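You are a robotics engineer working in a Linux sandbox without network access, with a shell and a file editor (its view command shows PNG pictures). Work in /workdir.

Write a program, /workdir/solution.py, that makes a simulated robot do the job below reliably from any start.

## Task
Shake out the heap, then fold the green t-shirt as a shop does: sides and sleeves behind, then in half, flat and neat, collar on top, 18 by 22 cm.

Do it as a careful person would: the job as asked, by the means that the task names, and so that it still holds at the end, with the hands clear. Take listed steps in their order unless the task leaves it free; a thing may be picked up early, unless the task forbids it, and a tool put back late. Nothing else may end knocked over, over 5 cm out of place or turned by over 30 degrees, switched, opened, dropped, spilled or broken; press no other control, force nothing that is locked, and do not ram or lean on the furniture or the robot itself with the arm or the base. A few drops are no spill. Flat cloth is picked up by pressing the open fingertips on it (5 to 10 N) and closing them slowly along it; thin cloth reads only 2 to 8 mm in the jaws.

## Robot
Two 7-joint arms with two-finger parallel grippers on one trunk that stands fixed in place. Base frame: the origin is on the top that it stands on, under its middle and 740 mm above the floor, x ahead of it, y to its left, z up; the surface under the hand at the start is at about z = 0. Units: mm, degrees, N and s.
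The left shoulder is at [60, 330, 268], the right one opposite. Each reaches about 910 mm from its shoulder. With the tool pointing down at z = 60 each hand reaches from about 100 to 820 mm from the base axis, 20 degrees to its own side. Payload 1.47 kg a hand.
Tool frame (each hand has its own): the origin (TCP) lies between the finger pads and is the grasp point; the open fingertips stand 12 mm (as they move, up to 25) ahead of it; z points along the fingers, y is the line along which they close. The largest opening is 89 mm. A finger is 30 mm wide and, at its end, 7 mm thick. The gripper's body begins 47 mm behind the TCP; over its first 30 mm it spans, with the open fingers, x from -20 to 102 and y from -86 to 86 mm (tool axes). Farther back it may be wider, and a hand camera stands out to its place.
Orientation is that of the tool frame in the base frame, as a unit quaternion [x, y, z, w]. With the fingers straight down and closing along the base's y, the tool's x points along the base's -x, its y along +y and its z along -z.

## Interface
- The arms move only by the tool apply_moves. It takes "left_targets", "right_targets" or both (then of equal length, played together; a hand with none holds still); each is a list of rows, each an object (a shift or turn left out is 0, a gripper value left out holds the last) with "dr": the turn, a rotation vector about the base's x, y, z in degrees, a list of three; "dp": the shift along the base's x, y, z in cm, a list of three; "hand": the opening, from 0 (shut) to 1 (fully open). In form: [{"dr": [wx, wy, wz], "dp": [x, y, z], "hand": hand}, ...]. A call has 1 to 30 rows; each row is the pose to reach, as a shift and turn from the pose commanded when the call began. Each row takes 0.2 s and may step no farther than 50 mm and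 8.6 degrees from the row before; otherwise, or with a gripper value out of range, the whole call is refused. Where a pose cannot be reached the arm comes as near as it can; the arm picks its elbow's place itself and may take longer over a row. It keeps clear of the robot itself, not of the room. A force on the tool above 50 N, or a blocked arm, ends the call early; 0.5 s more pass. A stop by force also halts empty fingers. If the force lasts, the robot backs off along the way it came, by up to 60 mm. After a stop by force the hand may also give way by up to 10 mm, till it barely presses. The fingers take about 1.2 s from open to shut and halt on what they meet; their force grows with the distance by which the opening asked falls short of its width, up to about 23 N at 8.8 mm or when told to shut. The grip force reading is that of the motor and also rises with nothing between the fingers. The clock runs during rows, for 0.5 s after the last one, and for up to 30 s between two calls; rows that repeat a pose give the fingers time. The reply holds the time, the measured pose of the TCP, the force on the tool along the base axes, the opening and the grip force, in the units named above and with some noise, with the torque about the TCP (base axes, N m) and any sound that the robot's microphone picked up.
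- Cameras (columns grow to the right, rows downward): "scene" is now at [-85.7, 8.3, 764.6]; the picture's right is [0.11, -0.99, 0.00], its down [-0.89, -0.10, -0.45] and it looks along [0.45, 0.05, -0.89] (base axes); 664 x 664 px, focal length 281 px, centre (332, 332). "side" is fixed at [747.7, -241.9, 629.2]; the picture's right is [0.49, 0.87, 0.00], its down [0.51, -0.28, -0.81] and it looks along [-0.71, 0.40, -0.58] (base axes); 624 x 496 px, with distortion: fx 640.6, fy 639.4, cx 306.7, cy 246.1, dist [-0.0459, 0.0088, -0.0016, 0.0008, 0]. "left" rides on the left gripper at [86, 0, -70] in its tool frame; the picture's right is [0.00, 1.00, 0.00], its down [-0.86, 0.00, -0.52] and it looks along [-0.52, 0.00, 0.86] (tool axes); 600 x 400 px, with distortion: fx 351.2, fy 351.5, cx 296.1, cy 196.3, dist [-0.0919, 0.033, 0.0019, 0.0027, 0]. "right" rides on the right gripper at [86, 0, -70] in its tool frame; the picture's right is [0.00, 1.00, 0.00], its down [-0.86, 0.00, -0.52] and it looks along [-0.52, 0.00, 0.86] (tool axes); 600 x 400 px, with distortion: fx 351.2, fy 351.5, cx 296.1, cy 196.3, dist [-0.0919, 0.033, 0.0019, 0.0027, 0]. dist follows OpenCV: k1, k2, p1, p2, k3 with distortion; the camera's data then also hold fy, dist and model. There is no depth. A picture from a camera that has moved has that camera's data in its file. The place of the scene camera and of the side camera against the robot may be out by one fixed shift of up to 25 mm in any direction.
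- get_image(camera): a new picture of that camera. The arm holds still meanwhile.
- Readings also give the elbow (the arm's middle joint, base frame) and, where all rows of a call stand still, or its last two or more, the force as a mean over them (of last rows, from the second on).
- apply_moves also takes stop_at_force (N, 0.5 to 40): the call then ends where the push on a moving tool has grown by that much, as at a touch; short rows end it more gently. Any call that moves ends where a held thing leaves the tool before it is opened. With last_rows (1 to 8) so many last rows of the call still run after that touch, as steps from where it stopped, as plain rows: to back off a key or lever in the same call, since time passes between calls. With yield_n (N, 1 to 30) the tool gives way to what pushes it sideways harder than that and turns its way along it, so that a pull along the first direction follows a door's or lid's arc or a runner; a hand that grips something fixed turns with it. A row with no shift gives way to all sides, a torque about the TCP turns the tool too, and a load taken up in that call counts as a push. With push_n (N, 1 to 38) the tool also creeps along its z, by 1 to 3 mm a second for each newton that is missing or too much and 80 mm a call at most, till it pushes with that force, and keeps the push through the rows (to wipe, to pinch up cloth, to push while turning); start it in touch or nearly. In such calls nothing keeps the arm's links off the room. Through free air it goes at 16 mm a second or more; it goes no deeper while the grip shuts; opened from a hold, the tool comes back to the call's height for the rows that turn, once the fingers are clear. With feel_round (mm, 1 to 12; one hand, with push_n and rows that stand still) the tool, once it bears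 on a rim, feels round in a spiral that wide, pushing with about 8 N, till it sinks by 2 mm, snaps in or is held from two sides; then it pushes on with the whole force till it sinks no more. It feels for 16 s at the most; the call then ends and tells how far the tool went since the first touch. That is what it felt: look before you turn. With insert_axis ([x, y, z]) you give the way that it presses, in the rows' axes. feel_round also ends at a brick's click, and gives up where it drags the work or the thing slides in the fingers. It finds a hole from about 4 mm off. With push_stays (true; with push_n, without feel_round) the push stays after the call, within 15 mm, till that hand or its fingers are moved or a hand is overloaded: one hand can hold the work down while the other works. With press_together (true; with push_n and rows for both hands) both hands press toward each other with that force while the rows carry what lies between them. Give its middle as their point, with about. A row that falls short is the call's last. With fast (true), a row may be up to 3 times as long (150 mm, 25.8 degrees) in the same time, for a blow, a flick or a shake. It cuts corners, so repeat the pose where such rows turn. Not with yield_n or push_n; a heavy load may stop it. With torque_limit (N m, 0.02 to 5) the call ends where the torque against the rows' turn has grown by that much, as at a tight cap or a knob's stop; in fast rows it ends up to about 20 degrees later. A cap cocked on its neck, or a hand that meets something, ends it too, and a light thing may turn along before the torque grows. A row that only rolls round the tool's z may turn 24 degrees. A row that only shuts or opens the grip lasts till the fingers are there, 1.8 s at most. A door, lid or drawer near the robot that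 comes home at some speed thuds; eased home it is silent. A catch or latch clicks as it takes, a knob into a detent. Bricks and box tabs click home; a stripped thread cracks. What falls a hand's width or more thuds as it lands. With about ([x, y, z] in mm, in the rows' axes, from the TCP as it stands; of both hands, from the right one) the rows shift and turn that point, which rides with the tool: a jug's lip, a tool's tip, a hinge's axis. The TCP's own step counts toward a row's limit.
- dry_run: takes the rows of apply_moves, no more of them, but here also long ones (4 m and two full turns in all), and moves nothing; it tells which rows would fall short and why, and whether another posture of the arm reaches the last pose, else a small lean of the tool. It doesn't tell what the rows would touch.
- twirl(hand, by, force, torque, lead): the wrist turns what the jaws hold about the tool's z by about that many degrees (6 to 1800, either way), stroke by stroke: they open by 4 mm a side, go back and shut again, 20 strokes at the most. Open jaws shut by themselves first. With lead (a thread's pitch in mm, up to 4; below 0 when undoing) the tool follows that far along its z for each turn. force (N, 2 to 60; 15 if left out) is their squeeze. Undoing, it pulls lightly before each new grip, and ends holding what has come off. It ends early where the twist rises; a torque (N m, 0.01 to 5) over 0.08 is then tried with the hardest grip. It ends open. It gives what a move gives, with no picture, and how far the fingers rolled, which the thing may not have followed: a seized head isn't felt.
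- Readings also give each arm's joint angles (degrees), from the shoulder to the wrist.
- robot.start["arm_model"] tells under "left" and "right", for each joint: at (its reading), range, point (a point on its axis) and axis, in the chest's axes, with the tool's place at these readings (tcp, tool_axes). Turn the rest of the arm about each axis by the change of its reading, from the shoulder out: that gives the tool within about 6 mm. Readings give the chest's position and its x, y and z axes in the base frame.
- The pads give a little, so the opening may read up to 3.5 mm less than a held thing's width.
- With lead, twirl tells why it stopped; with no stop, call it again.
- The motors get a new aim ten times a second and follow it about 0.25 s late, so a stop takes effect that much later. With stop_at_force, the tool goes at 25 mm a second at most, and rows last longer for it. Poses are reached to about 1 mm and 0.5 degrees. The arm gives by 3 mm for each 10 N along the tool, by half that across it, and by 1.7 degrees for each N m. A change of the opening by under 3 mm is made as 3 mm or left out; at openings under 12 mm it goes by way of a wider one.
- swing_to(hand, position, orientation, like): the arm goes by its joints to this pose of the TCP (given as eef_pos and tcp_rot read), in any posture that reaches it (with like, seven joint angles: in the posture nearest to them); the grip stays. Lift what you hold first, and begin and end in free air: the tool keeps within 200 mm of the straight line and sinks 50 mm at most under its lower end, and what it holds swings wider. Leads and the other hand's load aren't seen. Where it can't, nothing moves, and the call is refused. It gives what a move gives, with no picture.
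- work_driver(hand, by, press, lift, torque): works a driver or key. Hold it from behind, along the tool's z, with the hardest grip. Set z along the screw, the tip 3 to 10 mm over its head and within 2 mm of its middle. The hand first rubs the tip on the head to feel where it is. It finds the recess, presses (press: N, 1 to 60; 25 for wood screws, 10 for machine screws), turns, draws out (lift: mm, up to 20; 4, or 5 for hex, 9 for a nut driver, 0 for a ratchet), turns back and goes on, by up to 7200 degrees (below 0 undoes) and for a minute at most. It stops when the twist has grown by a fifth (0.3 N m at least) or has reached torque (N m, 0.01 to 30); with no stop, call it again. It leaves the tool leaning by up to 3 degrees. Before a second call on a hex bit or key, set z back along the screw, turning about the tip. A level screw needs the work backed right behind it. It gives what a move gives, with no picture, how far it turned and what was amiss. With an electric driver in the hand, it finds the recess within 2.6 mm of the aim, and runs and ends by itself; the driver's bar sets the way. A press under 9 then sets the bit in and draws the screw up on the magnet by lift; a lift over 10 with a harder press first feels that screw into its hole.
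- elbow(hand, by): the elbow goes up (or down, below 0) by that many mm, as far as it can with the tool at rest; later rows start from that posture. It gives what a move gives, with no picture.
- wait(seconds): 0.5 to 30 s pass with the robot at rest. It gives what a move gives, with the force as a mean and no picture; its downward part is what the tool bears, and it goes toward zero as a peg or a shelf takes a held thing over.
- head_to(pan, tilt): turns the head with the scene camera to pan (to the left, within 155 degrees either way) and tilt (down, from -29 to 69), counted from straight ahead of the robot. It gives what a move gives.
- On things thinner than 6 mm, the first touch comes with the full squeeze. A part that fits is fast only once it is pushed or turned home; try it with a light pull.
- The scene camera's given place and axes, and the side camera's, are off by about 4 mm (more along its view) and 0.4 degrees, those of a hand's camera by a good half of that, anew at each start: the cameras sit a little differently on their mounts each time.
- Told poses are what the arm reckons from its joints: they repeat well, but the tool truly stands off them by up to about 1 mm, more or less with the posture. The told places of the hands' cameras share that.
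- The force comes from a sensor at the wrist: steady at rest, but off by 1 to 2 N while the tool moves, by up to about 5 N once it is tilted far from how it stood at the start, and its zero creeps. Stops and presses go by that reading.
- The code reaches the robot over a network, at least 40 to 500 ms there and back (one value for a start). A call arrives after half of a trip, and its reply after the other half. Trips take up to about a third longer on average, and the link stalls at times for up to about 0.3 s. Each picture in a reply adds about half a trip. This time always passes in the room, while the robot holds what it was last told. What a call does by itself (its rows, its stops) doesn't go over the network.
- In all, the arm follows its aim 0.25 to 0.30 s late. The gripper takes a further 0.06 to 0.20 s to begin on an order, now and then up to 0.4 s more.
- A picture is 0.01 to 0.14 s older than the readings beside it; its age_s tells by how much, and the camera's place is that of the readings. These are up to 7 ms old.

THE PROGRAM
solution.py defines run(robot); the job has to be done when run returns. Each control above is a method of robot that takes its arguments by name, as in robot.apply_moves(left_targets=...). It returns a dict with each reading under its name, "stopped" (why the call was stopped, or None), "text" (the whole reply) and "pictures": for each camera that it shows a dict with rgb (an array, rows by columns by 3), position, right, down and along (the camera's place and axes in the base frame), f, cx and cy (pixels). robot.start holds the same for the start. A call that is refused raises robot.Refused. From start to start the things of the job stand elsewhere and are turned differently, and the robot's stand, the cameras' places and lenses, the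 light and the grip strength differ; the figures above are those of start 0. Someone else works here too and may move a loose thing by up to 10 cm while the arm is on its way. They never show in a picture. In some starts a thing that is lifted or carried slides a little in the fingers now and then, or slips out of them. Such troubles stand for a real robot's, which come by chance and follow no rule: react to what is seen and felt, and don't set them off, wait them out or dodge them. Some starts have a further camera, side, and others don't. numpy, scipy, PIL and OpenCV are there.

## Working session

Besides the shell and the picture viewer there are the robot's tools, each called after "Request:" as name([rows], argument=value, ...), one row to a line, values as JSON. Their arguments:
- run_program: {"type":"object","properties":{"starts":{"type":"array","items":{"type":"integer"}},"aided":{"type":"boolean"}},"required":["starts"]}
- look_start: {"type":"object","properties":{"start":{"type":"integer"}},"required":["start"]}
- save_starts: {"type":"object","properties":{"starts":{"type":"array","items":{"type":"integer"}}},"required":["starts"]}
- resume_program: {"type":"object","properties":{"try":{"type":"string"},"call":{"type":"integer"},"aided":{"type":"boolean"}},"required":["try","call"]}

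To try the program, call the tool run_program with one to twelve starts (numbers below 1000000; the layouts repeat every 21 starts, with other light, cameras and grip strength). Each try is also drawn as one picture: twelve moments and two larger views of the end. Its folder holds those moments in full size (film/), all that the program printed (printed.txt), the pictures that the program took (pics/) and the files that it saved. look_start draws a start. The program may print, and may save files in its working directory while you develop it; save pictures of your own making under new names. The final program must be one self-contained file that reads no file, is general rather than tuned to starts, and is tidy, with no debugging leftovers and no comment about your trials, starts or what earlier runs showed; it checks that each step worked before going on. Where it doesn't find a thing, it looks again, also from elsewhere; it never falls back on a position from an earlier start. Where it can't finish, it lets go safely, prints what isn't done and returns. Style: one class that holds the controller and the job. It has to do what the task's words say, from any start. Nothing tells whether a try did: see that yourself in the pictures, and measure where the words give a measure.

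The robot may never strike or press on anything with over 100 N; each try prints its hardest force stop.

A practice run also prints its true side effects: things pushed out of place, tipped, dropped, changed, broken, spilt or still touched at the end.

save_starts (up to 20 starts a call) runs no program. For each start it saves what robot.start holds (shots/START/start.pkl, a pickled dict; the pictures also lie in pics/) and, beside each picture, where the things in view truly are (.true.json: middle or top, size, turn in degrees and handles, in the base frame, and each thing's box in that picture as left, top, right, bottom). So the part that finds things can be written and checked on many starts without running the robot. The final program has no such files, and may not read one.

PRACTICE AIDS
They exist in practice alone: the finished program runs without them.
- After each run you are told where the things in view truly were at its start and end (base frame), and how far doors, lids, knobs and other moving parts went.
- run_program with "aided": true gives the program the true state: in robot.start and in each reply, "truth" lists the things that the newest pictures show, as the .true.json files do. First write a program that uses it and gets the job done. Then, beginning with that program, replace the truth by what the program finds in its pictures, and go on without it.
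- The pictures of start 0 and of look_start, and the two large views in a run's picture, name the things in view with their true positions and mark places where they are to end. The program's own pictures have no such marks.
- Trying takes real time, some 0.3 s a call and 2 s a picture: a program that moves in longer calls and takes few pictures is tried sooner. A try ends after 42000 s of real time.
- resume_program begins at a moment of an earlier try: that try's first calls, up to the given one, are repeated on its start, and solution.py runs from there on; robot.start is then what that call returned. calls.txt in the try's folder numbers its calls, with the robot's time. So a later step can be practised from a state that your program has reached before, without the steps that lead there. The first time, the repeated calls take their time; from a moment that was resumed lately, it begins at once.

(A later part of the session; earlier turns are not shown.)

View /workdir/v/a.png

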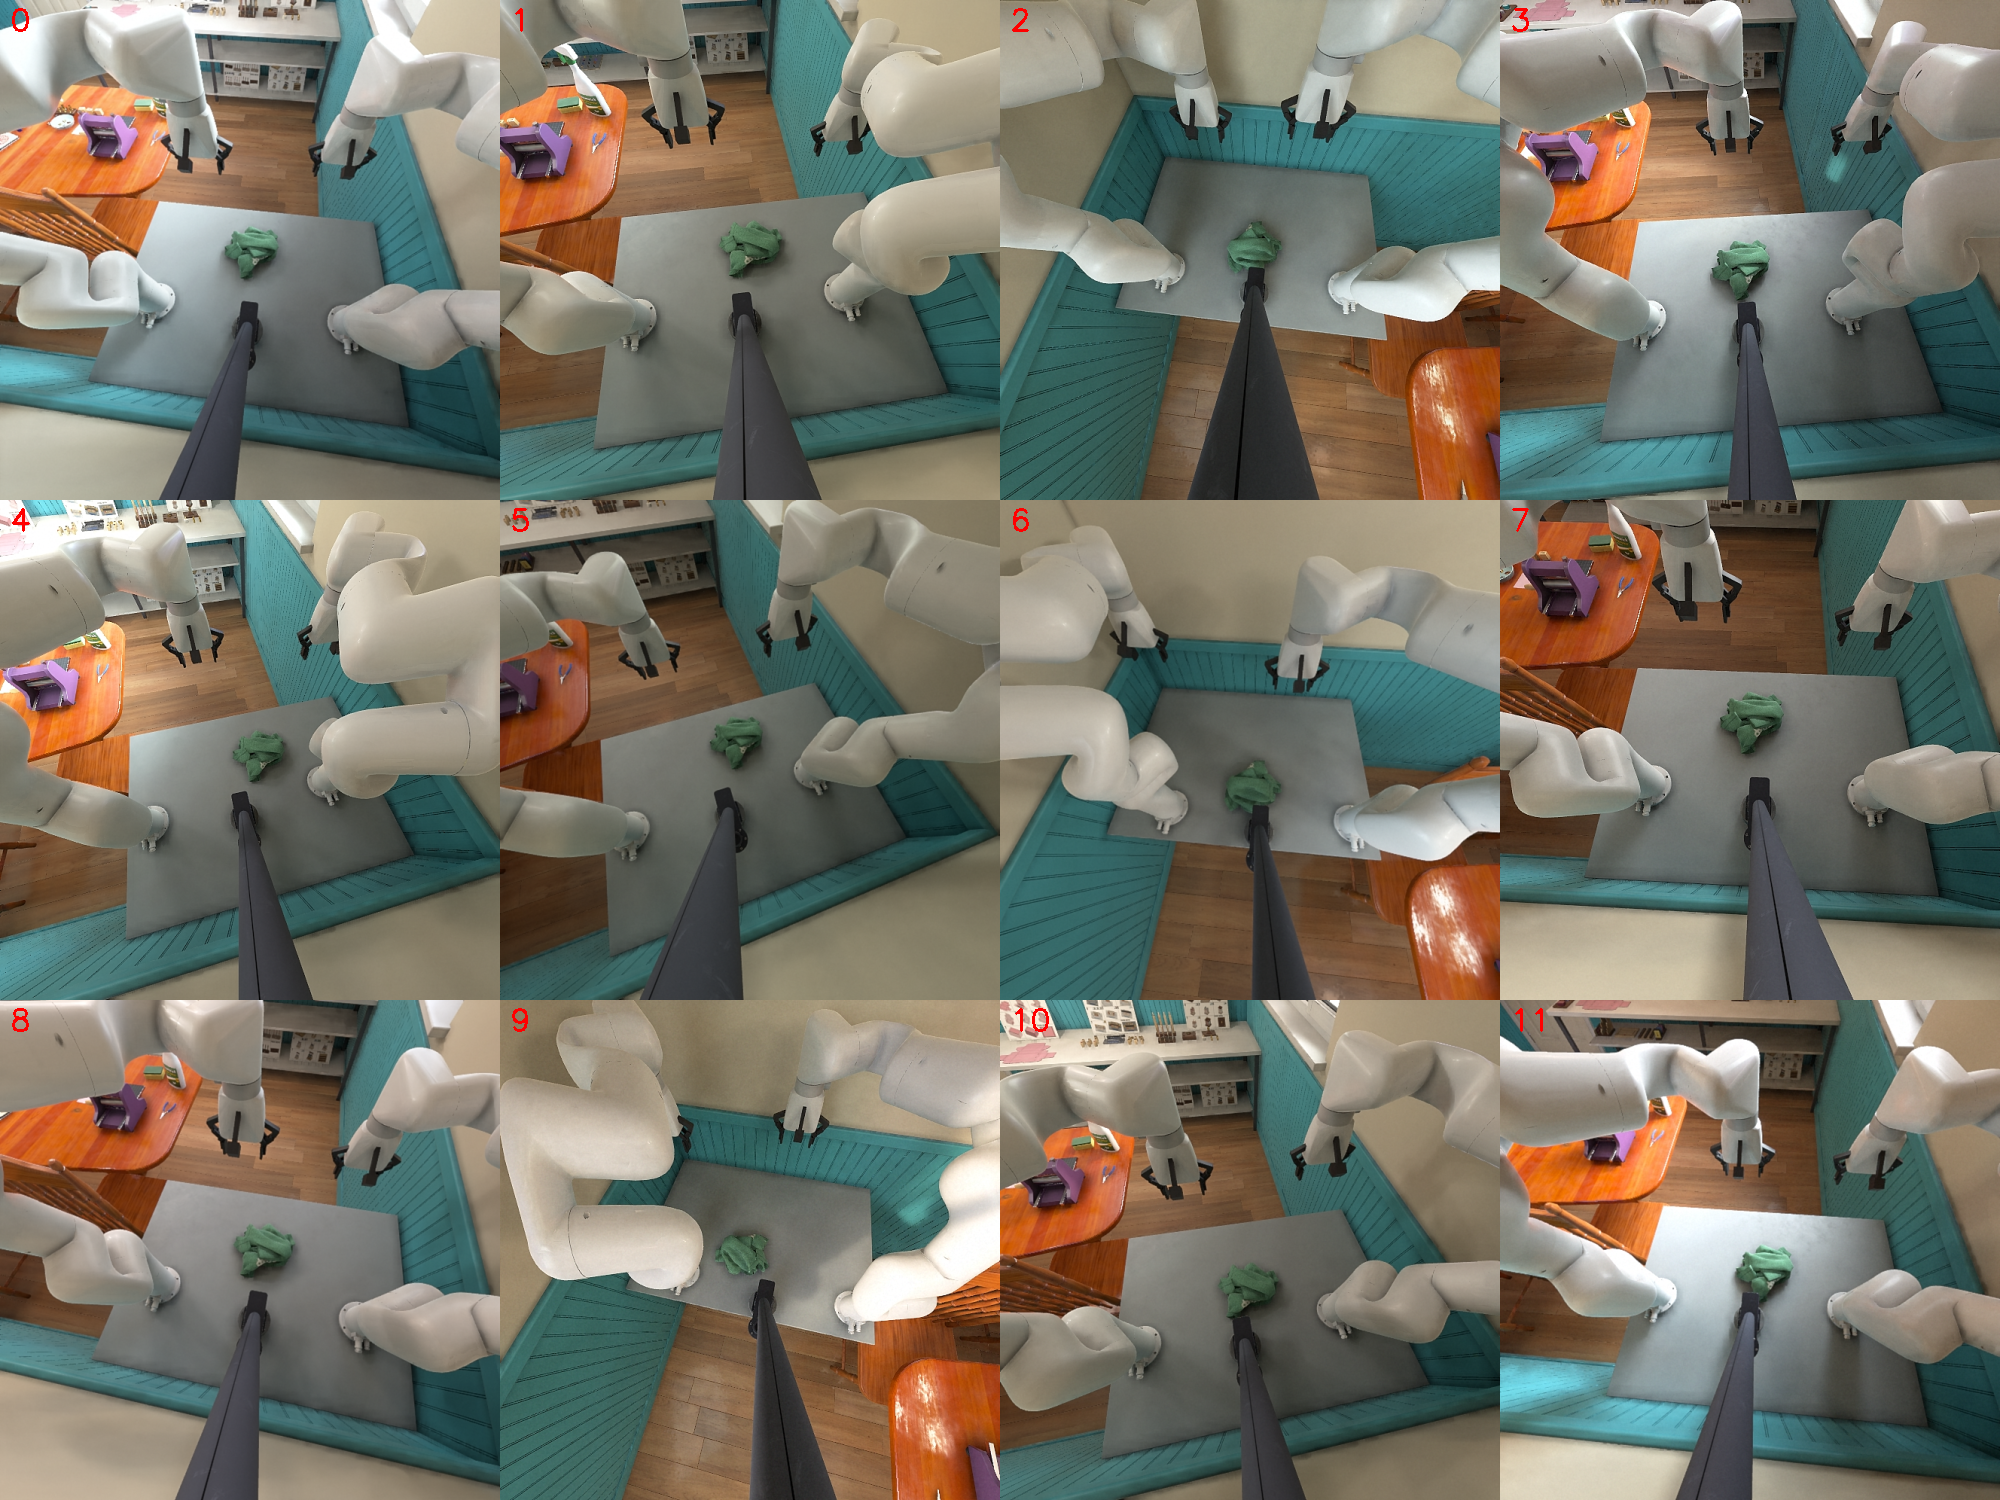

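View /workdir/v/b.png

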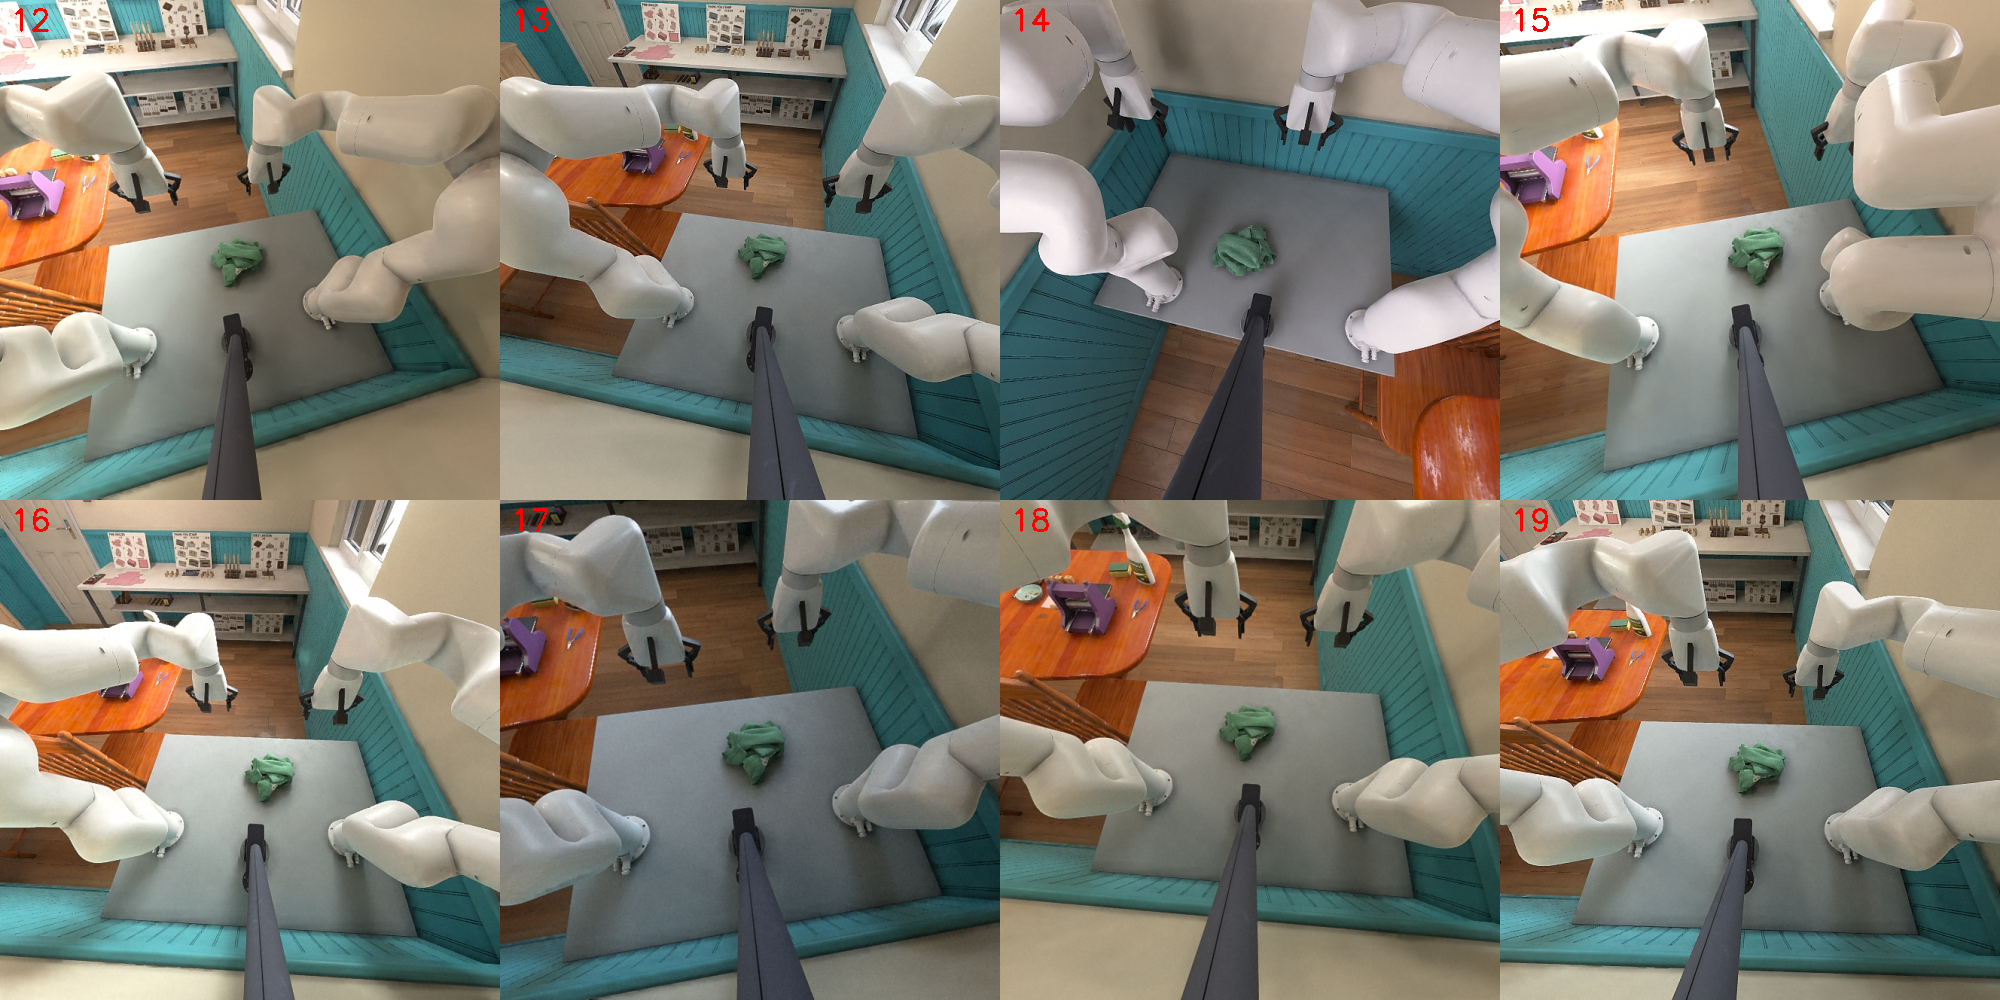

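```bash
cd /workdir; cat > util.py <<'EOF'
import numpy as np, cv2, json, pickle, glob, os
def project(p,P):
    P=np.asarray(P,float); d=P-np.asarray(p['position'])
    x=d@np.asarray(p['right']); y=d@np.asarray(p['down']); z=d@np.asarray(p['along'])
    ok=z>1; z=np.where(ok,z,1)
    x=x/z;y=y/z
    if p.get('dist') is not None:
        k1,k2,p1,p2,k3=p['dist']; r2=x*x+y*y; ok=ok&(r2<1.8)
        s=1+k1*r2+k2*r2*r2+k3*r2**3
        x,y=x*s+2*p1*x*y+p2*(r2+2*x*x), y*s+p1*(r2+2*y*y)+2*p2*x*y
    u=p['f']*x+p['cx']; v=p.get('fy',p['f'])*y+p['cy']
    return np.stack([np.where(ok,u,-1),np.where(ok,v,-1)],-1)
def top(p,x0=-400,x1=800,y0=-700,y1=700,res=2.,z=0,grid=True):
    xs=np.arange(x1,x0,-res); ys=np.arange(y1,y0,-res)
    X,Y=np.meshgrid(xs,ys,indexing='ij')
    uv=project(p,np.stack([X,Y,np.full_like(X,z)],-1)).astype(np.float32)
    im=cv2.remap(np.ascontiguousarray(p['rgb'][:,:,::-1]),uv[...,0],uv[...,1],cv2.INTER_CUBIC)
    if grid:
        for x in range(int(np.ceil(x0/100))*100,int(x1)+1,100):
            for y in range(int(np.ceil(y0/100))*100,int(y1)+1,100):
                cv2.drawMarker(im,(int((y1-y)/res),int((x1-x)/res)),(0,0,255) if (x==0 or y==0) else (0,255,255),cv2.MARKER_CROSS,5,1)
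    return im
def load(fn):
    p=json.load(open(fn[:-4]+'.json')); p['rgb']=cv2.imread(fn)[:,:,::-1].copy(); return p
def sheet(ims,cols,fn=None):
    h=max(i.shape[0] for i in ims); w=max(i.shape[1] for i in ims)
    rows=(len(ims)+cols-1)//cols
    S=np.zeros((rows*h,cols*w,3),np.uint8)
    for k,i in enumerate(ims):
        if i.ndim==2: i=cv2.cvtColor(i,cv2.COLOR_GRAY2BGR)
        S[k//cols*h:k//cols*h+i.shape[0],k%cols*w:k%cols*w+i.shape[1]]=i
    if fn: cv2.imwrite(fn,S)
    return S
def label(im,t):
    im=np.ascontiguousarray(im)
    cv2.putText(im,str(t),(5,18),0,0.55,(0,0,0),3); cv2.putText(im,str(t),(5,18),0,0.55,(0,255,255),1); return im
EOF
python3 -c "
from util import *
ims=[]
for i in range(20):
    d=pickle.load(open(f'shots/{i}/start.pkl','rb'))
    ims.append(label(top(d['pictures']['scene'],res=3.5),i))
sheet(ims,5,'v/a.png')
"
```

```text
(no output)
```

View /workdir/v/a.png

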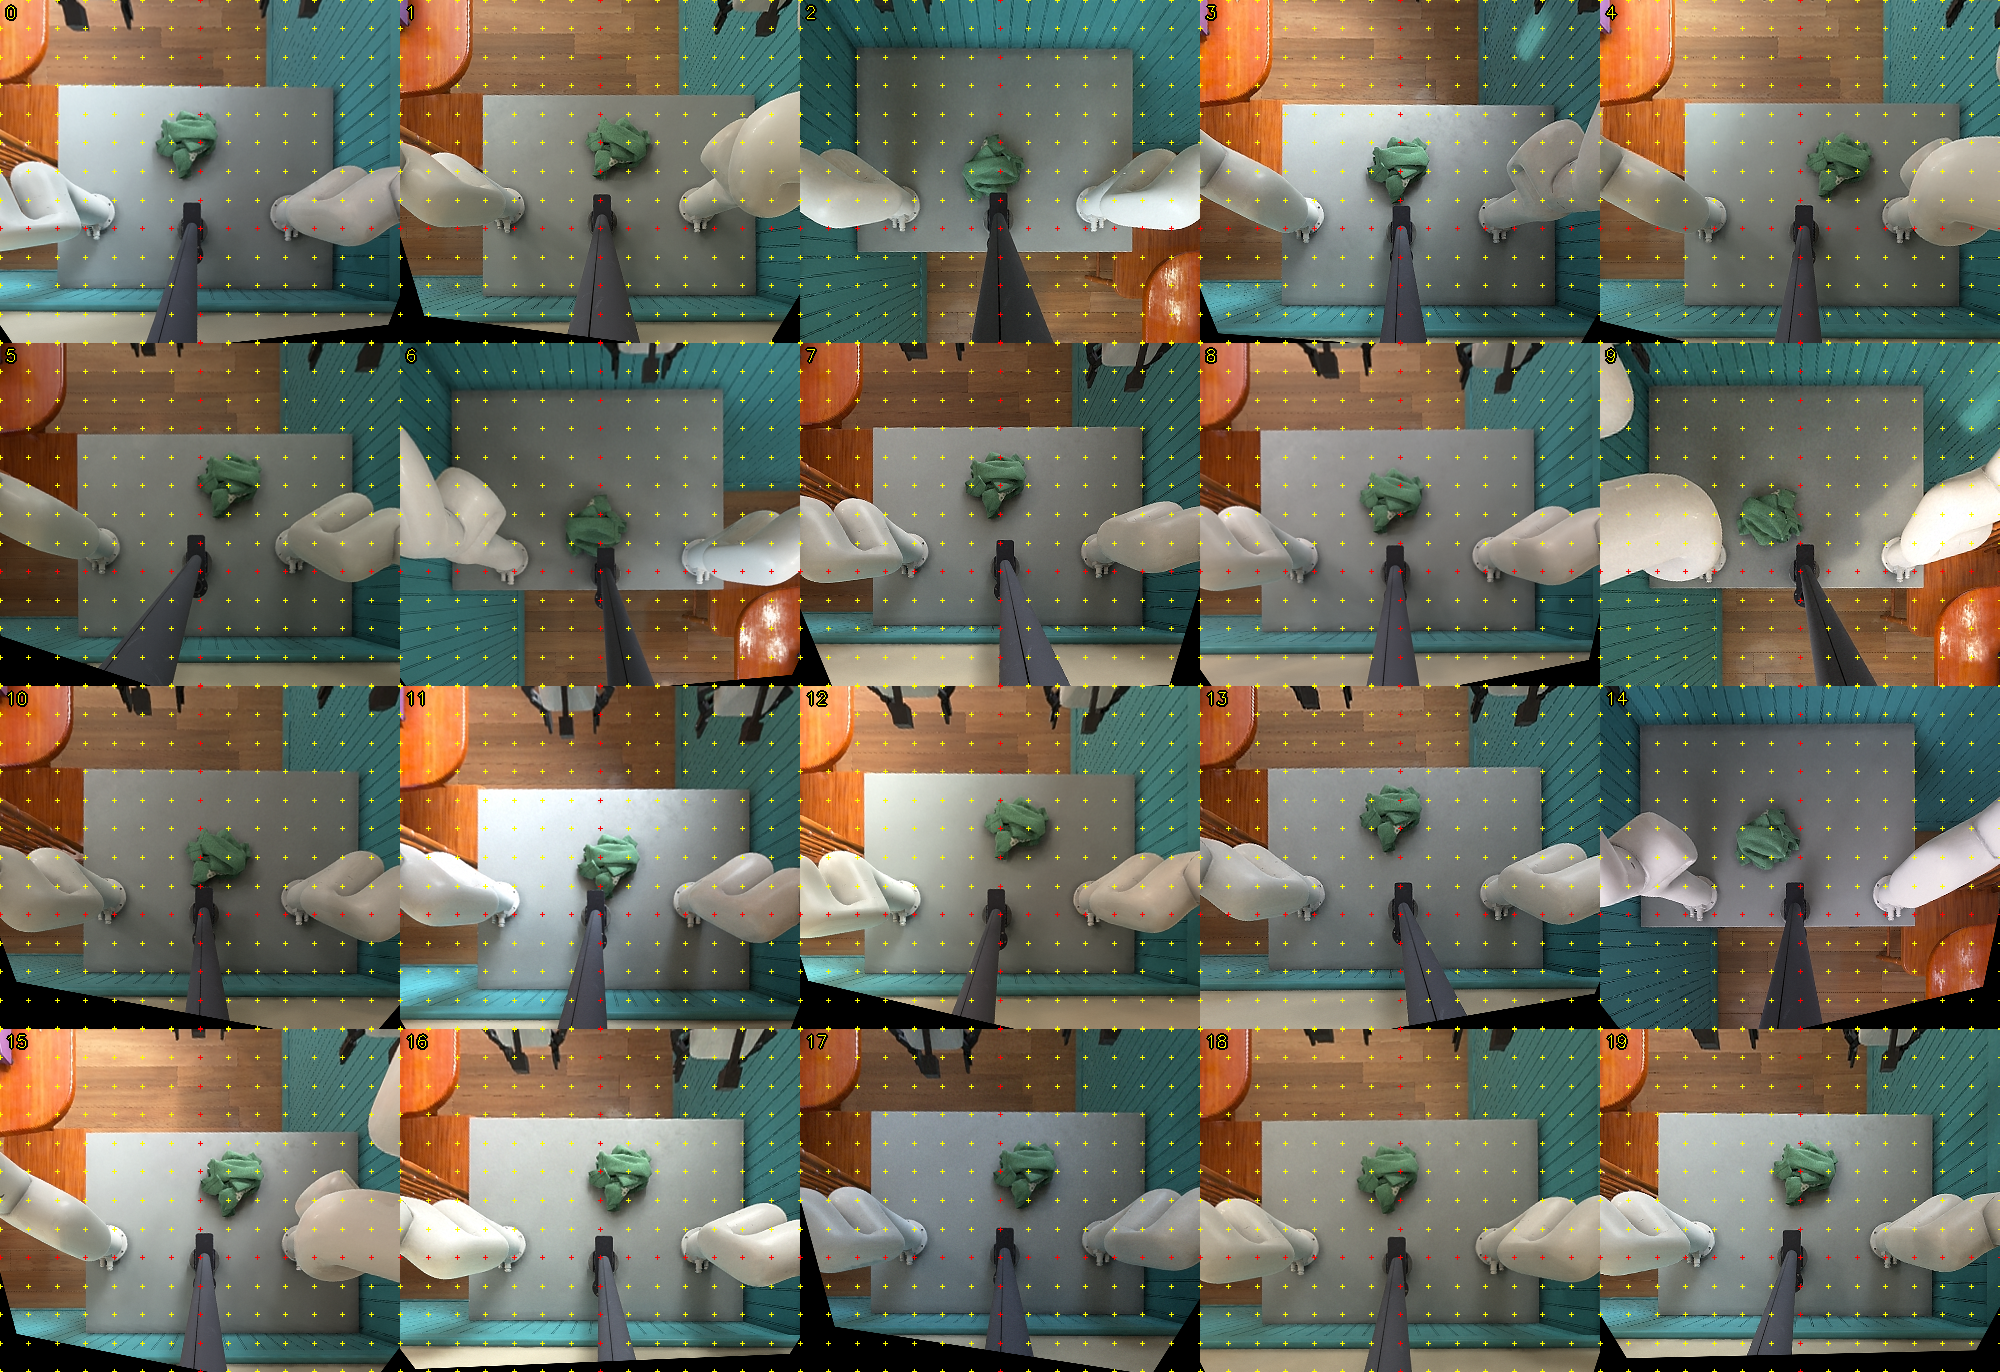

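Request:
save_starts(starts=[20,21,22,23,42,44,1000,1001,54321])

```text
shots/20: start.pkl, pics/000_scene.true.json, pics/000_right.true.json, pics/000_left.true.json, pics/000_side.true.json
shots/21: start.pkl, pics/000_scene.true.json, pics/000_right.true.json, pics/000_left.true.json, pics/000_side.true.json
shots/22: start.pkl, pics/000_scene.true.json, pics/000_right.true.json, pics/000_left.true.json, pics/000_side.true.json
shots/23: start.pkl, pics/000_scene.true.json, pics/000_right.true.json, pics/000_left.true.json, pics/000_side.true.json
shots/42: start.pkl, pics/000_scene.true.json, pics/000_right.true.json, pics/000_left.true.json, pics/000_side.true.json
shots/44: start.pkl, pics/000_scene.true.json, pics/000_right.true.json, pics/000_left.true.json, pics/000_side.true.json
shots/1000: start.pkl, pics/000_scene.true.json, pics/000_right.true.json, pics/000_left.true.json, pics/000_side.true.json
shots/1001: start.pkl, pics/000_scene.true.json, pics/000_right.true.json, pics/000_left.true.json, pics/000_side.true.json
shots/54321: start.pkl, pics/000_scene.true.json, pics/000_right.true.json, pics/000_left.true.json, pics/000_side.true.json
```

```bash
cd /workdir; for i in 0 21 42 2 23 44 20 1000 1001 54321; do echo $i; python3 -c "
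import pickle
d=pickle.load(open('shots/$i/start.pkl','rb'));print(list(d['pictures']),d['left_eef_pos'])"; cat shots/$i/pics/000_scene.true.json; echo; done
cat > solution.py <<'EOF'
import numpy as np, time, os, sys
from scipy.spatial.transform import Rotation as Rot
DOWN=Rot.from_quat([0,1,0,0])
class C:
    def __init__(s,robot):
        s.r=robot; s.st=robot.start
    def pos(s,h): return np.array(s.st[h+'_eef_pos'],float)
    def rot(s,h): return Rot.from_quat(s.st[h+'_tcp_rot'])
    def move(s,step=45,hold=0,**kw):
        tg={h:kw.pop(h) for h in('left','right') if h in kw}
        n=1;D={}
        for h,(p,R,g) in tg.items():
            dp=np.zeros(3) if p is None else np.array(p)-s.pos(h)
            dr=np.zeros(3) if R is None else (R*s.rot(h).inv()).as_rotvec(degrees=True)
            D[h]=(dp,dr,g); n=max(n,int(np.ceil(np.linalg.norm(dp)/step)),int(np.ceil(np.linalg.norm(dr)/8)))
        a={}
        for h,(dp,dr,g) in D.items():
            rows=[]
            for i in list(range(1,n+1))+[n]*hold:
                r={'dp':(dp*i/n/10).tolist(),'dr':(dr*i/n).tolist()}
                if g is not None: r['hand']=g
                rows.append(r)
            a[h+'_targets']=rows
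        t=time.time(); s.st=s.r.apply_moves(**a,**kw)
        print('move',n,'rows real',round(time.time()-t,1),'t',s.st['time_s'],s.st['stopped'],list(s.st.get('pictures',{})))
        for h in tg: print('  ',h,s.st[h+'_eef_pos'],s.st[h+'_contact_force'],s.st[h+'_gripper_width'],s.st[h+'_joint angles'],s.st[h+'_elbow'])
    def pic(s,*cs):
        for c in cs:
            t=time.time(); r=s.r.get_image(camera=c); print('pic',c,round(time.time()-t,1),r.get('truth'))
def run(robot):
    print(os.getcwd(), dir(robot))
    c=C(robot)
    print(robot.start['truth'])
    c.move(left=([200,16,250],DOWN,1),right=([350,-300,300],DOWN,1))
    print(c.st['text'])
    c.pic('left')
    c.move(left=([330,16,120],DOWN,1))
    c.move(left=([330,16,15],DOWN,1),stop_at_force=6)
    print(c.st['text'])
    c.pic('left')
    c.move(left=(None,None,0),hold=6)
    c.move(left=([300,16,300],DOWN,0),hold=2)
    c.pic('scene','side')
    c.move(left=([300,16,520],DOWN,0),hold=4)
    c.pic('scene','side','left','right')
EOF
```

```text
0
['scene', 'right', 'left', 'side'] [356.5, 162.2, 353.7]
{"time_s": 0.0, "things": [{"name": "green t-shirt", "centre": [300.0, 16.0, 28.0], "corners": [[178.0, 49.0, 8.0], [310.0, -83.0, 38.0], [401.0, -48.0, 13.0], [301.0, 128.0, 11.0]], "top_z": 73.0, "own_corners": [[365.0, 7.0, 2.0], [325.0, 90.0, 2.0], [291.0, 113.0, 1.0], [355.0, -59.0, 1.0]], "lies_open": 0.2, "neck": [199.0, 23.0, 2.0], "box": [298, 301, 370, 370]}]}
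21
['scene', 'right', 'left', 'side'] [352.8, 169.5, 358.0]
{"time_s": 0.0, "things": [{"name": "green t-shirt", "centre": [300.0, 16.0, 28.0], "corners": [[178.0, 49.0, 8.0], [310.0, -83.0, 38.0], [401.0, -48.0, 13.0], [301.0, 128.0, 11.0]], "top_z": 73.0, "own_corners": [[365.0, 7.0, 2.0], [325.0, 90.0, 2.0], [291.0, 113.0, 1.0], [355.0, -59.0, 1.0]], "lies_open": 0.2, "neck": [199.0, 23.0, 2.0], "box": [270, 268, 354, 350]}]}
42
['scene', 'right', 'left', 'side'] [430.3, 170.6, 285.4]
{"time_s": 0.0, "things": [{"name": "green t-shirt", "centre": [300.0, 16.0, 28.0], "corners": [[178.0, 49.0, 8.0], [310.0, -83.0, 38.0], [401.0, -48.0, 13.0], [301.0, 128.0, 11.0]], "top_z": 73.0, "own_corners": [[365.0, 7.0, 2.0], [325.0, 90.0, 2.0], [291.0, 113.0, 1.0], [355.0, -59.0, 1.0]], "lies_open": 0.2, "neck": [199.0, 23.0, 2.0], "box": [267, 297, 339, 368]}]}
2
['scene', 'right', 'left', 'side'] [417.9, 198.6, 292.0]
{"time_s": 0.0, "things": [{"name": "green t-shirt", "centre": [175.0, 21.0, 28.0], "corners": [[300.0, -1.0, 8.0], [158.0, 119.0, 38.0], [69.0, 77.0, 13.0], [185.0, -91.0, 11.0]], "top_z": 73.0, "own_corners": [[110.0, 25.0, 2.0], [157.0, -54.0, 2.0], [193.0, -74.0, 1.0], [114.0, 92.0, 1.0]], "lies_open": 0.2, "neck": [278.0, 23.0, 2.0], "box": [301, 294, 375, 363]}]}
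23
['scene', 'right', 'left', 'side'] [398.5, 235.6, 288.1]
{"time_s": 0.0, "things": [{"name": "green t-shirt", "centre": [175.0, 21.0, 28.0], "corners": [[300.0, -1.0, 8.0], [158.0, 119.0, 38.0], [69.0, 77.0, 13.0], [185.0, -91.0, 11.0]], "top_z": 73.0, "own_corners": [[110.0, 25.0, 2.0], [157.0, -54.0, 2.0], [193.0, -74.0, 1.0], [114.0, 92.0, 1.0]], "lies_open": 0.2, "neck": [278.0, 23.0, 2.0], "box": [273, 305, 343, 380]}]}
44
['scene', 'right', 'left', 'side'] [339.4, 194.8, 360.2]
{"time_s": 0.0, "things": [{"name": "green t-shirt", "centre": [175.0, 21.0, 28.0], "corners": [[300.0, -1.0, 8.0], [158.0, 119.0, 38.0], [69.0, 77.0, 13.0], [185.0, -91.0, 11.0]], "top_z": 73.0, "own_corners": [[110.0, 25.0, 2.0], [157.0, -54.0, 2.0], [193.0, -74.0, 1.0], [114.0, 92.0, 1.0]], "lies_open": 0.2, "neck": [278.0, 23.0, 2.0], "box": [308, 315, 381, 385]}]}
20
['scene', 'right', 'left', 'side'] [421.4, 328.1, 269.8]
{"time_s": 0.0, "things": [{"name": "green t-shirt", "centre": [186.0, 108.0, 28.0], "corners": [[290.0, 35.0, 8.0], [212.0, 204.0, 38.0], [114.0, 204.0, 13.0], [147.0, 3.0, 11.0]], "top_z": 73.0, "own_corners": [[129.0, 139.0, 2.0], [137.0, 48.0, 2.0], [162.0, 15.0, 1.0], [161.0, 198.0, 1.0]], "lies_open": 0.2, "neck": [279.0, 66.0, 2.0], "box": [304, 303, 392, 370]}]}
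1000
['scene', 'right', 'left', 'side'] [370.8, 125.9, 357.0]
{"time_s": 0.0, "things": [{"name": "green t-shirt", "centre": [325.0, 33.0, 28.0], "corners": [[203.0, 66.0, 8.0], [334.0, -66.0, 38.0], [426.0, -32.0, 13.0], [326.0, 145.0, 11.0]], "top_z": 73.0, "own_corners": [[390.0, 24.0, 2.0], [350.0, 106.0, 2.0], [317.0, 129.0, 1.0], [380.0, -43.0, 1.0]], "lies_open": 0.21, "neck": [223.0, 41.0, 2.0], "box": [272, 301, 338, 367]}]}
1001
['scene', 'right', 'left', 'side'] [475.4, 426.4, 272.9]
{"time_s": 0.0, "things": [{"name": "green t-shirt", "centre": [239.0, 95.0, 28.0], "corners": [[349.0, 33.0, 8.0], [255.0, 194.0, 38.0], [157.0, 183.0, 13.0], [210.0, -13.0, 11.0]], "top_z": 73.0, "own_corners": [[178.0, 121.0, 2.0], [196.0, 30.0, 2.0], [223.0, 0.0, 1.0], [205.0, 182.0, 1.0]], "lies_open": 0.2, "neck": [335.0, 63.0, 2.0], "box": [264, 278, 354, 353]}]}
54321
['scene', 'right', 'left', 'side'] [387.0, 61.7, 292.9]
{"time_s": 0.0, "things": [{"name": "green t-shirt", "centre": [273.0, -98.0, 28.0], "corners": [[152.0, -61.0, 8.0], [279.0, -198.0, 38.0], [372.0, -167.0, 13.0], [278.0, 14.0, 11.0]], "top_z": 73.0, "own_corners": [[338.0, -110.0, 2.0], [301.0, -26.0, 2.0], [268.0, -2.0, 1.0], [325.0, -176.0, 1.0]], "lies_open": 0.2, "neck": [172.0, -87.0, 2.0], "box": [308, 301, 380, 374]}]}
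```

Request:
run_program(starts=[0], aided=true)

```text
start 0: the program ran to its end; ended at 20 s after 14 calls; force stops 0; side effects: fair tee is still touched; picture: runs/004_start0/film.png
truly, at the start (base frame, mm): green t-shirt middle [300.0, 16.0, 28.0], its own corners (two of the hem, then the upper outer ends) [[365.0, 7.0, 2.0], [325.0, 90.0, 2.0], [291.0, 113.0, 1.0], [355.0, -59.0, 1.0]], the middle of its top edge [199.0, 23.0, 2.0], 20% lying open
truly, at the end (base frame, mm): green t-shirt middle [274.0, 16.0, 474.0], its own corners (two of the hem, then the upper outer ends) [[337.0, 17.0, 491.0], [285.0, 26.0, 439.0], [249.0, 86.0, 398.0], [328.0, 21.0, 379.0]], the middle of its top edge [219.0, 28.0, 373.0], 12% lying open
 [334.1, 12.5, 35.2] [0.3, 2.2, 22.6] 25.2 [71.5, 12.2, -21.2, 140.2, 8.6, 28.0, -137.0] [113.0, 232.0, 543.9]
move 6 rows real 88.9 t 15.2 None []
   left [296.1, 19.6, 289.2] [0.2, -0.1, -0.3] 20.6 [74.6, -17.9, -19.3, 123.9, -5.6, 73.5, -121.9] [65.2, 376.1, 562.2]
pic scene 7.1 [{'name': 'green t-shirt', 'centre': [270.0, 20.0, 244.0], 'corners': [[171.0, 42.0, 158.0], [235.0, -44.0, 197.0], [374.0, 6.0, 229.0], [245.0, 105.0, 187.0]], 'top_z': 310.0, 'own_corners': [[332.0, 22.0, 260.0], [280.0, 30.0, 208.0], [244.0, 90.0, 169.0], [325.0, 20.0, 148.0]], 'lies_open': 0.12, 'neck': [212.0, 33.0, 144.0]}]
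pic side 8.9 [{'name': 'green t-shirt', 'centre': [270.0, 21.0, 244.0], 'corners': [[175.0, 41.0, 157.0], [281.0, -44.0, 256.0], [375.0, 15.0, 228.0], [247.0, 105.0, 187.0]], 'top_z': 311.0, 'own_corners': [[332.0, 22.0, 261.0], [280.0, 30.0, 209.0], [246.0, 90.0, 169.0], [323.0, 25.0, 148.0]], 'lies_open': 0.12, 'neck': [215.0, 33.0, 144.0]}]
move 6 rows real 75.5 t 18.6 None []
   left [299.7, 15.5, 519.3] [0.0, 0.1, -0.4] 20.6 [72.4, -3.8, -18.2, 71.0, -1.3, 112.9, -126.3] [84.9, 305.9, 564.2]
pic scene 6.2 [{'name': 'green t-shirt', 'centre': [274.0, 17.0, 474.0], 'corners': [[178.0, 38.0, 387.0], [239.0, -47.0, 426.0], [378.0, 2.0, 459.0], [250.0, 100.0, 416.0]], 'top_z': 540.0, 'own_corners': [[336.0, 18.0, 491.0], [285.0, 26.0, 439.0], [249.0, 86.0, 398.0], [329.0, 20.0, 379.0]], 'lies_open': 0.12, 'neck': [219.0, 28.0, 373.0]}]
pic side 9.9 [{'name': 'green t-shirt', 'centre': [274.0, 17.0, 474.0], 'corners': [[178.0, 37.0, 386.0], [240.0, -47.0, 426.0], [378.0, 2.0, 459.0], [250.0, 100.0, 416.0]], 'top_z': 540.0, 'own_corners': [[336.0, 18.0, 491.0], [285.0, 26.0, 439.0], [249.0, 86.0, 398.0], [328.0, 21.0, 379.0]], 'lies_open': 0.12, 'neck': [219.0, 28.0, 373.0]}]
pic left 9.9 [{'name': 'green t-shirt', 'centre': [274.0, 17.0, 474.0], 'corners': [[177.0, 38.0, 387.0], [240.0, -47.0, 426.0], [378.0, 2.0, 459.0], [250.0, 100.0, 416.0]], 'top_z': 540.0, 'own_corners': [[336.0, 18.0, 491.0], [285.0, 26.0, 439.0], [249.0, 86.0, 398.0], [328.0, 21.0, 379.0]], 'lies_open': 0.12, 'neck': [218.0, 28.0, 373.0]}]
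pic right 10.9 [{'name': 'green t-shirt', 'centre': [274.0, 17.0, 474.0], 'corners': [[177.0, 38.0, 387.0], [239.0, -47.0, 426.0], [378.0, 2.0, 459.0], [250.0, 101.0, 416.0]], 'top_z': 540.0, 'own_corners': [[336.0, 17.0, 491.0], [285.0, 26.0, 439.0], [249.0, 86.0, 399.0], [329.0, 20.0, 379.0]], 'lies_open': 0.12, 'neck': [218.0, 29.0, 374.0]}]
```

```bash
cd /workdir; ls -R runs/004_start0; cat runs/004_start0/printed.txt; cat runs/004_start0/calls.txt
```

```text
runs/004_start0:
calls.txt
film
film.png
pics
printed.txt
solution.py

runs/004_start0/film:
00_0s.png
01_0s.png
02_8s.png
03_8s.png
04_15s.png
05_15s.png
06_15s.png
07_15s.png
08_19s.png
09_19s.png
10_20s.png
11_20s.png

runs/004_start0/pics:
000_left.json
000_left.png
000_right.json
000_right.png
000_scene.json
000_scene.png
000_side.json
000_side.png
002_left.json
002_left.png
006_left.json
006_left.png
010_scene.json
010_scene.png
011_side.json
011_side.png
013_scene.json
013_scene.png
014_side.json
014_side.png
015_left.json
015_left.png
016_right.json
016_right.png
/workdir/runs/004_start0 ['Refused', '__class__', '__delattr__', '__dict__', '__dir__', '__doc__', '__eq__', '__firstlineno__', '__format__', '__ge__', '__getattr__', '__getattribute__', '__getstate__', '__gt__', '__hash__', '__init__', '__init_subclass__', '__le__', '__lt__', '__module__', '__ne__', '__new__', '__reduce__', '__reduce_ex__', '__repr__', '__setattr__', '__sizeof__', '__static_attributes__', '__str__', '__subclasshook__', '__weakref__', '_answer', '_n', 'start']
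[{'name': 'green t-shirt', 'centre': [300.0, 16.0, 28.0], 'corners': [[178.0, 49.0, 8.0], [310.0, -83.0, 38.0], [401.0, -48.0, 13.0], [301.0, 128.0, 11.0]], 'top_z': 73.0, 'own_corners': [[365.0, 7.0, 2.0], [325.0, 90.0, 2.0], [291.0, 113.0, 1.0], [355.0, -59.0, 1.0]], 'lies_open': 0.2, 'neck': [199.0, 23.0, 2.0]}]
move 6 rows real 4.8 t 1.2 stopped in row 3 (right hand): the arm was blocked (forearm on something outside); the commanded pose is now the measured one []
   left [324.9, 132.8, 332.9] [-0.1, -0.6, -0.4] 88.9 [66.0, -31.6, -21.8, 126.4, -11.3, 83.6, -131.7] [32.1, 440.0, 543.0]
   right [406.8, -214.6, 312.8] [0.0, 0.0, 0.0] 88.9 [34.4, -22.7, -13.2, 124.7, -5.3, 77.7, -156.8] [12.2, -376.9, 558.1]
time_s: 1.2
left_eef_pos: [324.9, 132.8, 332.9]
left_tcp_rot: [0.002, 1.0, 0.001, -0.001]
left_contact_force: [-0.1, -0.6, -0.4]
left_moment: [0.06, 0.0, 0.0]
left_gripper_width: 88.9
left_grip_force: 0.1
left_joint angles: [66.0, -31.6, -21.8, 126.4, -11.3, 83.6, -131.7]
left_elbow: [32.1, 440.0, 543.0]
right_eef_pos: [406.8, -214.6, 312.8]
right_tcp_rot: [-0.002, 1.0, -0.001, -0.001]
right_contact_force: [0.0, 0.0, 0.0]
right_moment: [0.0, 0.0, 0.01]
right_gripper_width: 88.9
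right_grip_force: 0.1
right_joint angles: [34.4, -22.7, -13.2, 124.7, -5.3, 77.7, -156.8]
right_elbow: [12.2, -376.9, 558.1]
left joints allow a turn about the tool's z of: [110.0, -360.0]
right joints allow a turn about the tool's z of: [360.0, -20.0]
the right forearm leant on something, up to 34 N
chest position: [0.0, -0.1, 268.2]
chest axes: [[1.0, -0.0001, 0.0], [0.0001, 1.0, -0.0003], [0.0, 0.0003, 1.0]]
head pan, tilt: [6.4, 63.1]
hardest press of base, trunk or arm so far: 31 N
stops so far: 1
stopped in row 3 (right hand): the arm was blocked (forearm on something outside); the commanded pose is now the measured one
pic left 2.1 [{'name': 'green t-shirt', 'centre': [300.0, 16.0, 28.0], 'corners': [[178.0, 49.0, 8.0], [310.0, -83.0, 38.0], [401.0, -48.0, 13.0], [301.0, 128.0, 11.0]], 'top_z': 73.0, 'own_corners': [[365.0, 7.0, 2.0], [325.0, 90.0, 2.0], [291.0, 113.0, 1.0], [355.0, -59.0, 1.0]], 'lies_open': 0.2, 'neck': [199.0, 23.0, 2.0]}]
move 6 rows real 8.5 t 3.4 None []
   left [332.2, 17.6, 121.1] [-0.1, 0.0, 0.1] 88.9 [70.9, -1.3, -21.9, 137.5, -0.7, 43.9, -130.4] [92.0, 297.0, 562.0]
move 3 rows real 102.0 t 8.5 stopped in row 3 (left hand): the force on the tool changed by as much as was asked; the commanded pose now lies on the row's line, as far along as the tool got []
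   left [331.8, 15.4, 25.2] [-0.2, 0.2, 3.7] 89.2 [71.1, 13.7, -20.8, 140.2, 10.5, 27.3, -138.4] [114.9, 225.0, 541.0]
time_s: 8.5
left_eef_pos: [331.8, 15.4, 25.2]
left_tcp_rot: [-0.001, 1.0, 0.0, 0.0]
left_contact_force: [-0.2, 0.2, 3.7]
left_moment: [0.07, 0.03, 0.0]
left_gripper_width: 89.2
left_grip_force: 0.7
left_joint angles: [71.1, 13.7, -20.8, 140.2, 10.5, 27.3, -138.4]
left_elbow: [114.9, 225.0, 541.0]
right_eef_pos: [407.2, -214.5, 313.2]
right_tcp_rot: [-0.001, 1.0, -0.001, 0.0]
right_contact_force: [0.0, 0.0, 0.0]
right_moment: [-0.01, 0.0, 0.01]
right_gripper_width: 88.9
right_grip_force: 0.0
right_joint angles: [34.4, -22.7, -13.2, 124.6, -5.2, 77.7, -156.7]
right_elbow: [12.2, -376.9, 558.1]
left joints allow a turn about the tool's z of: [40.0, -350.0]
the right forearm leant on something, up to 30 N
chest position: [0.1, -0.1, 268.2]
chest axes: [[1.0, 0.0, 0.0001], [0.0, 1.0, -0.0002], [-0.0001, 0.0002, 1.0]]
head pan, tilt: [6.5, 63.1]
hardest press of base, trunk or arm so far: 31 N
stops so far: 1
stopped in row 3 (left hand): the force on the tool changed by as much as was asked; the commanded pose now lies on the row's line, as far along as the tool got
pic left 9.0 [{'name': 'green t-shirt', 'centre': [302.0, 16.0, 19.0], 'corners': [[179.0, 30.0, 2.0], [370.0, -85.0, 14.0], [403.0, -44.0, 14.0], [297.0, 129.0, 7.0]], 'top_z': 73.0, 'own_corners': [[367.0, 6.0, 2.0], [325.0, 91.0, 1.0], [291.0, 112.0, 1.0], [358.0, -59.0, 1.0]], 'lies_open': 0.2, 'neck': [199.0, 23.0, 2.0]}]
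move 1 rows real 226.7 t 12.9 None []
   left [334.1, 12.5, 35.2] [0.3, 2.2, 22.6] 25.2 [71.5, 12.2, -21.2, 140.2, 8.6, 28.0, -137.0] [113.0, 232.0, 543.9]
move 6 rows real 88.9 t 15.2 None []
   left [296.1, 19.6, 289.2] [0.2, -0.1, -0.3] 20.6 [74.6, -17.9, -19.3, 123.9, -5.6, 73.5, -121.9] [65.2, 376.1, 562.2]
pic scene 7.1 [{'name': 'green t-shirt', 'centre': [270.0, 20.0, 244.0], 'corners': [[171.0, 42.0, 158.0], [235.0, -44.0, 197.0], [374.0, 6.0, 229.0], [245.0, 105.0, 187.0]], 'top_z': 310.0, 'own_corners': [[332.0, 22.0, 260.0], [280.0, 30.0, 208.0], [244.0, 90.0, 169.0], [325.0, 20.0, 148.0]], 'lies_open': 0.12, 'neck': [212.0, 33.0, 144.0]}]
pic side 8.9 [{'name': 'green t-shirt', 'centre': [270.0, 21.0, 244.0], 'corners': [[175.0, 41.0, 157.0], [281.0, -44.0, 256.0], [375.0, 15.0, 228.0], [247.0, 105.0, 187.0]], 'top_z': 311.0, 'own_corners': [[332.0, 22.0, 261.0], [280.0, 30.0, 209.0], [246.0, 90.0, 169.0], [323.0, 25.0, 148.0]], 'lies_open': 0.12, 'neck': [215.0, 33.0, 144.0]}]
move 6 rows real 75.5 t 18.6 None []
   left [299.7, 15.5, 519.3] [0.0, 0.1, -0.4] 20.6 [72.4, -3.8, -18.2, 71.0, -1.3, 112.9, -126.3] [84.9, 305.9, 564.2]
pic scene 6.2 [{'name': 'green t-shirt', 'centre': [274.0, 17.0, 474.0], 'corners': [[178.0, 38.0, 387.0], [239.0, -47.0, 426.0], [378.0, 2.0, 459.0], [250.0, 100.0, 416.0]], 'top_z': 540.0, 'own_corners': [[336.0, 18.0, 491.0], [285.0, 26.0, 439.0], [249.0, 86.0, 398.0], [329.0, 20.0, 379.0]], 'lies_open': 0.12, 'neck': [219.0, 28.0, 373.0]}]
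pic side 9.9 [{'name': 'green t-shirt', 'centre': [274.0, 17.0, 474.0], 'corners': [[178.0, 37.0, 386.0], [240.0, -47.0, 426.0], [378.0, 2.0, 459.0], [250.0, 100.0, 416.0]], 'top_z': 540.0, 'own_corners': [[336.0, 18.0, 491.0], [285.0, 26.0, 439.0], [249.0, 86.0, 398.0], [328.0, 21.0, 379.0]], 'lies_open': 0.12, 'neck': [219.0, 28.0, 373.0]}]
pic left 9.9 [{'name': 'green t-shirt', 'centre': [274.0, 17.0, 474.0], 'corners': [[177.0, 38.0, 387.0], [240.0, -47.0, 426.0], [378.0, 2.0, 459.0], [250.0, 100.0, 416.0]], 'top_z': 540.0, 'own_corners': [[336.0, 18.0, 491.0], [285.0, 26.0, 439.0], [249.0, 86.0, 398.0], [328.0, 21.0, 379.0]], 'lies_open': 0.12, 'neck': [218.0, 28.0, 373.0]}]
pic right 10.9 [{'name': 'green t-shirt', 'centre': [274.0, 17.0, 474.0], 'corners': [[177.0, 38.0, 387.0], [239.0, -47.0, 426.0], [378.0, 2.0, 459.0], [250.0, 101.0, 416.0]], 'top_z': 540.0, 'own_corners': [[336.0, 17.0, 491.0], [285.0, 26.0, 439.0], [249.0, 86.0, 399.0], [329.0, 20.0, 379.0]], 'lies_open': 0.12, 'neck': [218.0, 29.0, 374.0]}]
1 1.2 s apply_moves
2 1.4 s get_image
3 3.4 s apply_moves
4 8.5 s apply_moves
5 8.7 s get_image
6 12.9 s apply_moves
7 15.2 s apply_moves
8 15.4 s get_image
9 15.7 s get_image
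10 18.6 s apply_moves
11 18.8 s get_image
12 19.1 s get_image
13 19.4 s get_image
14 19.7 s get_image
```

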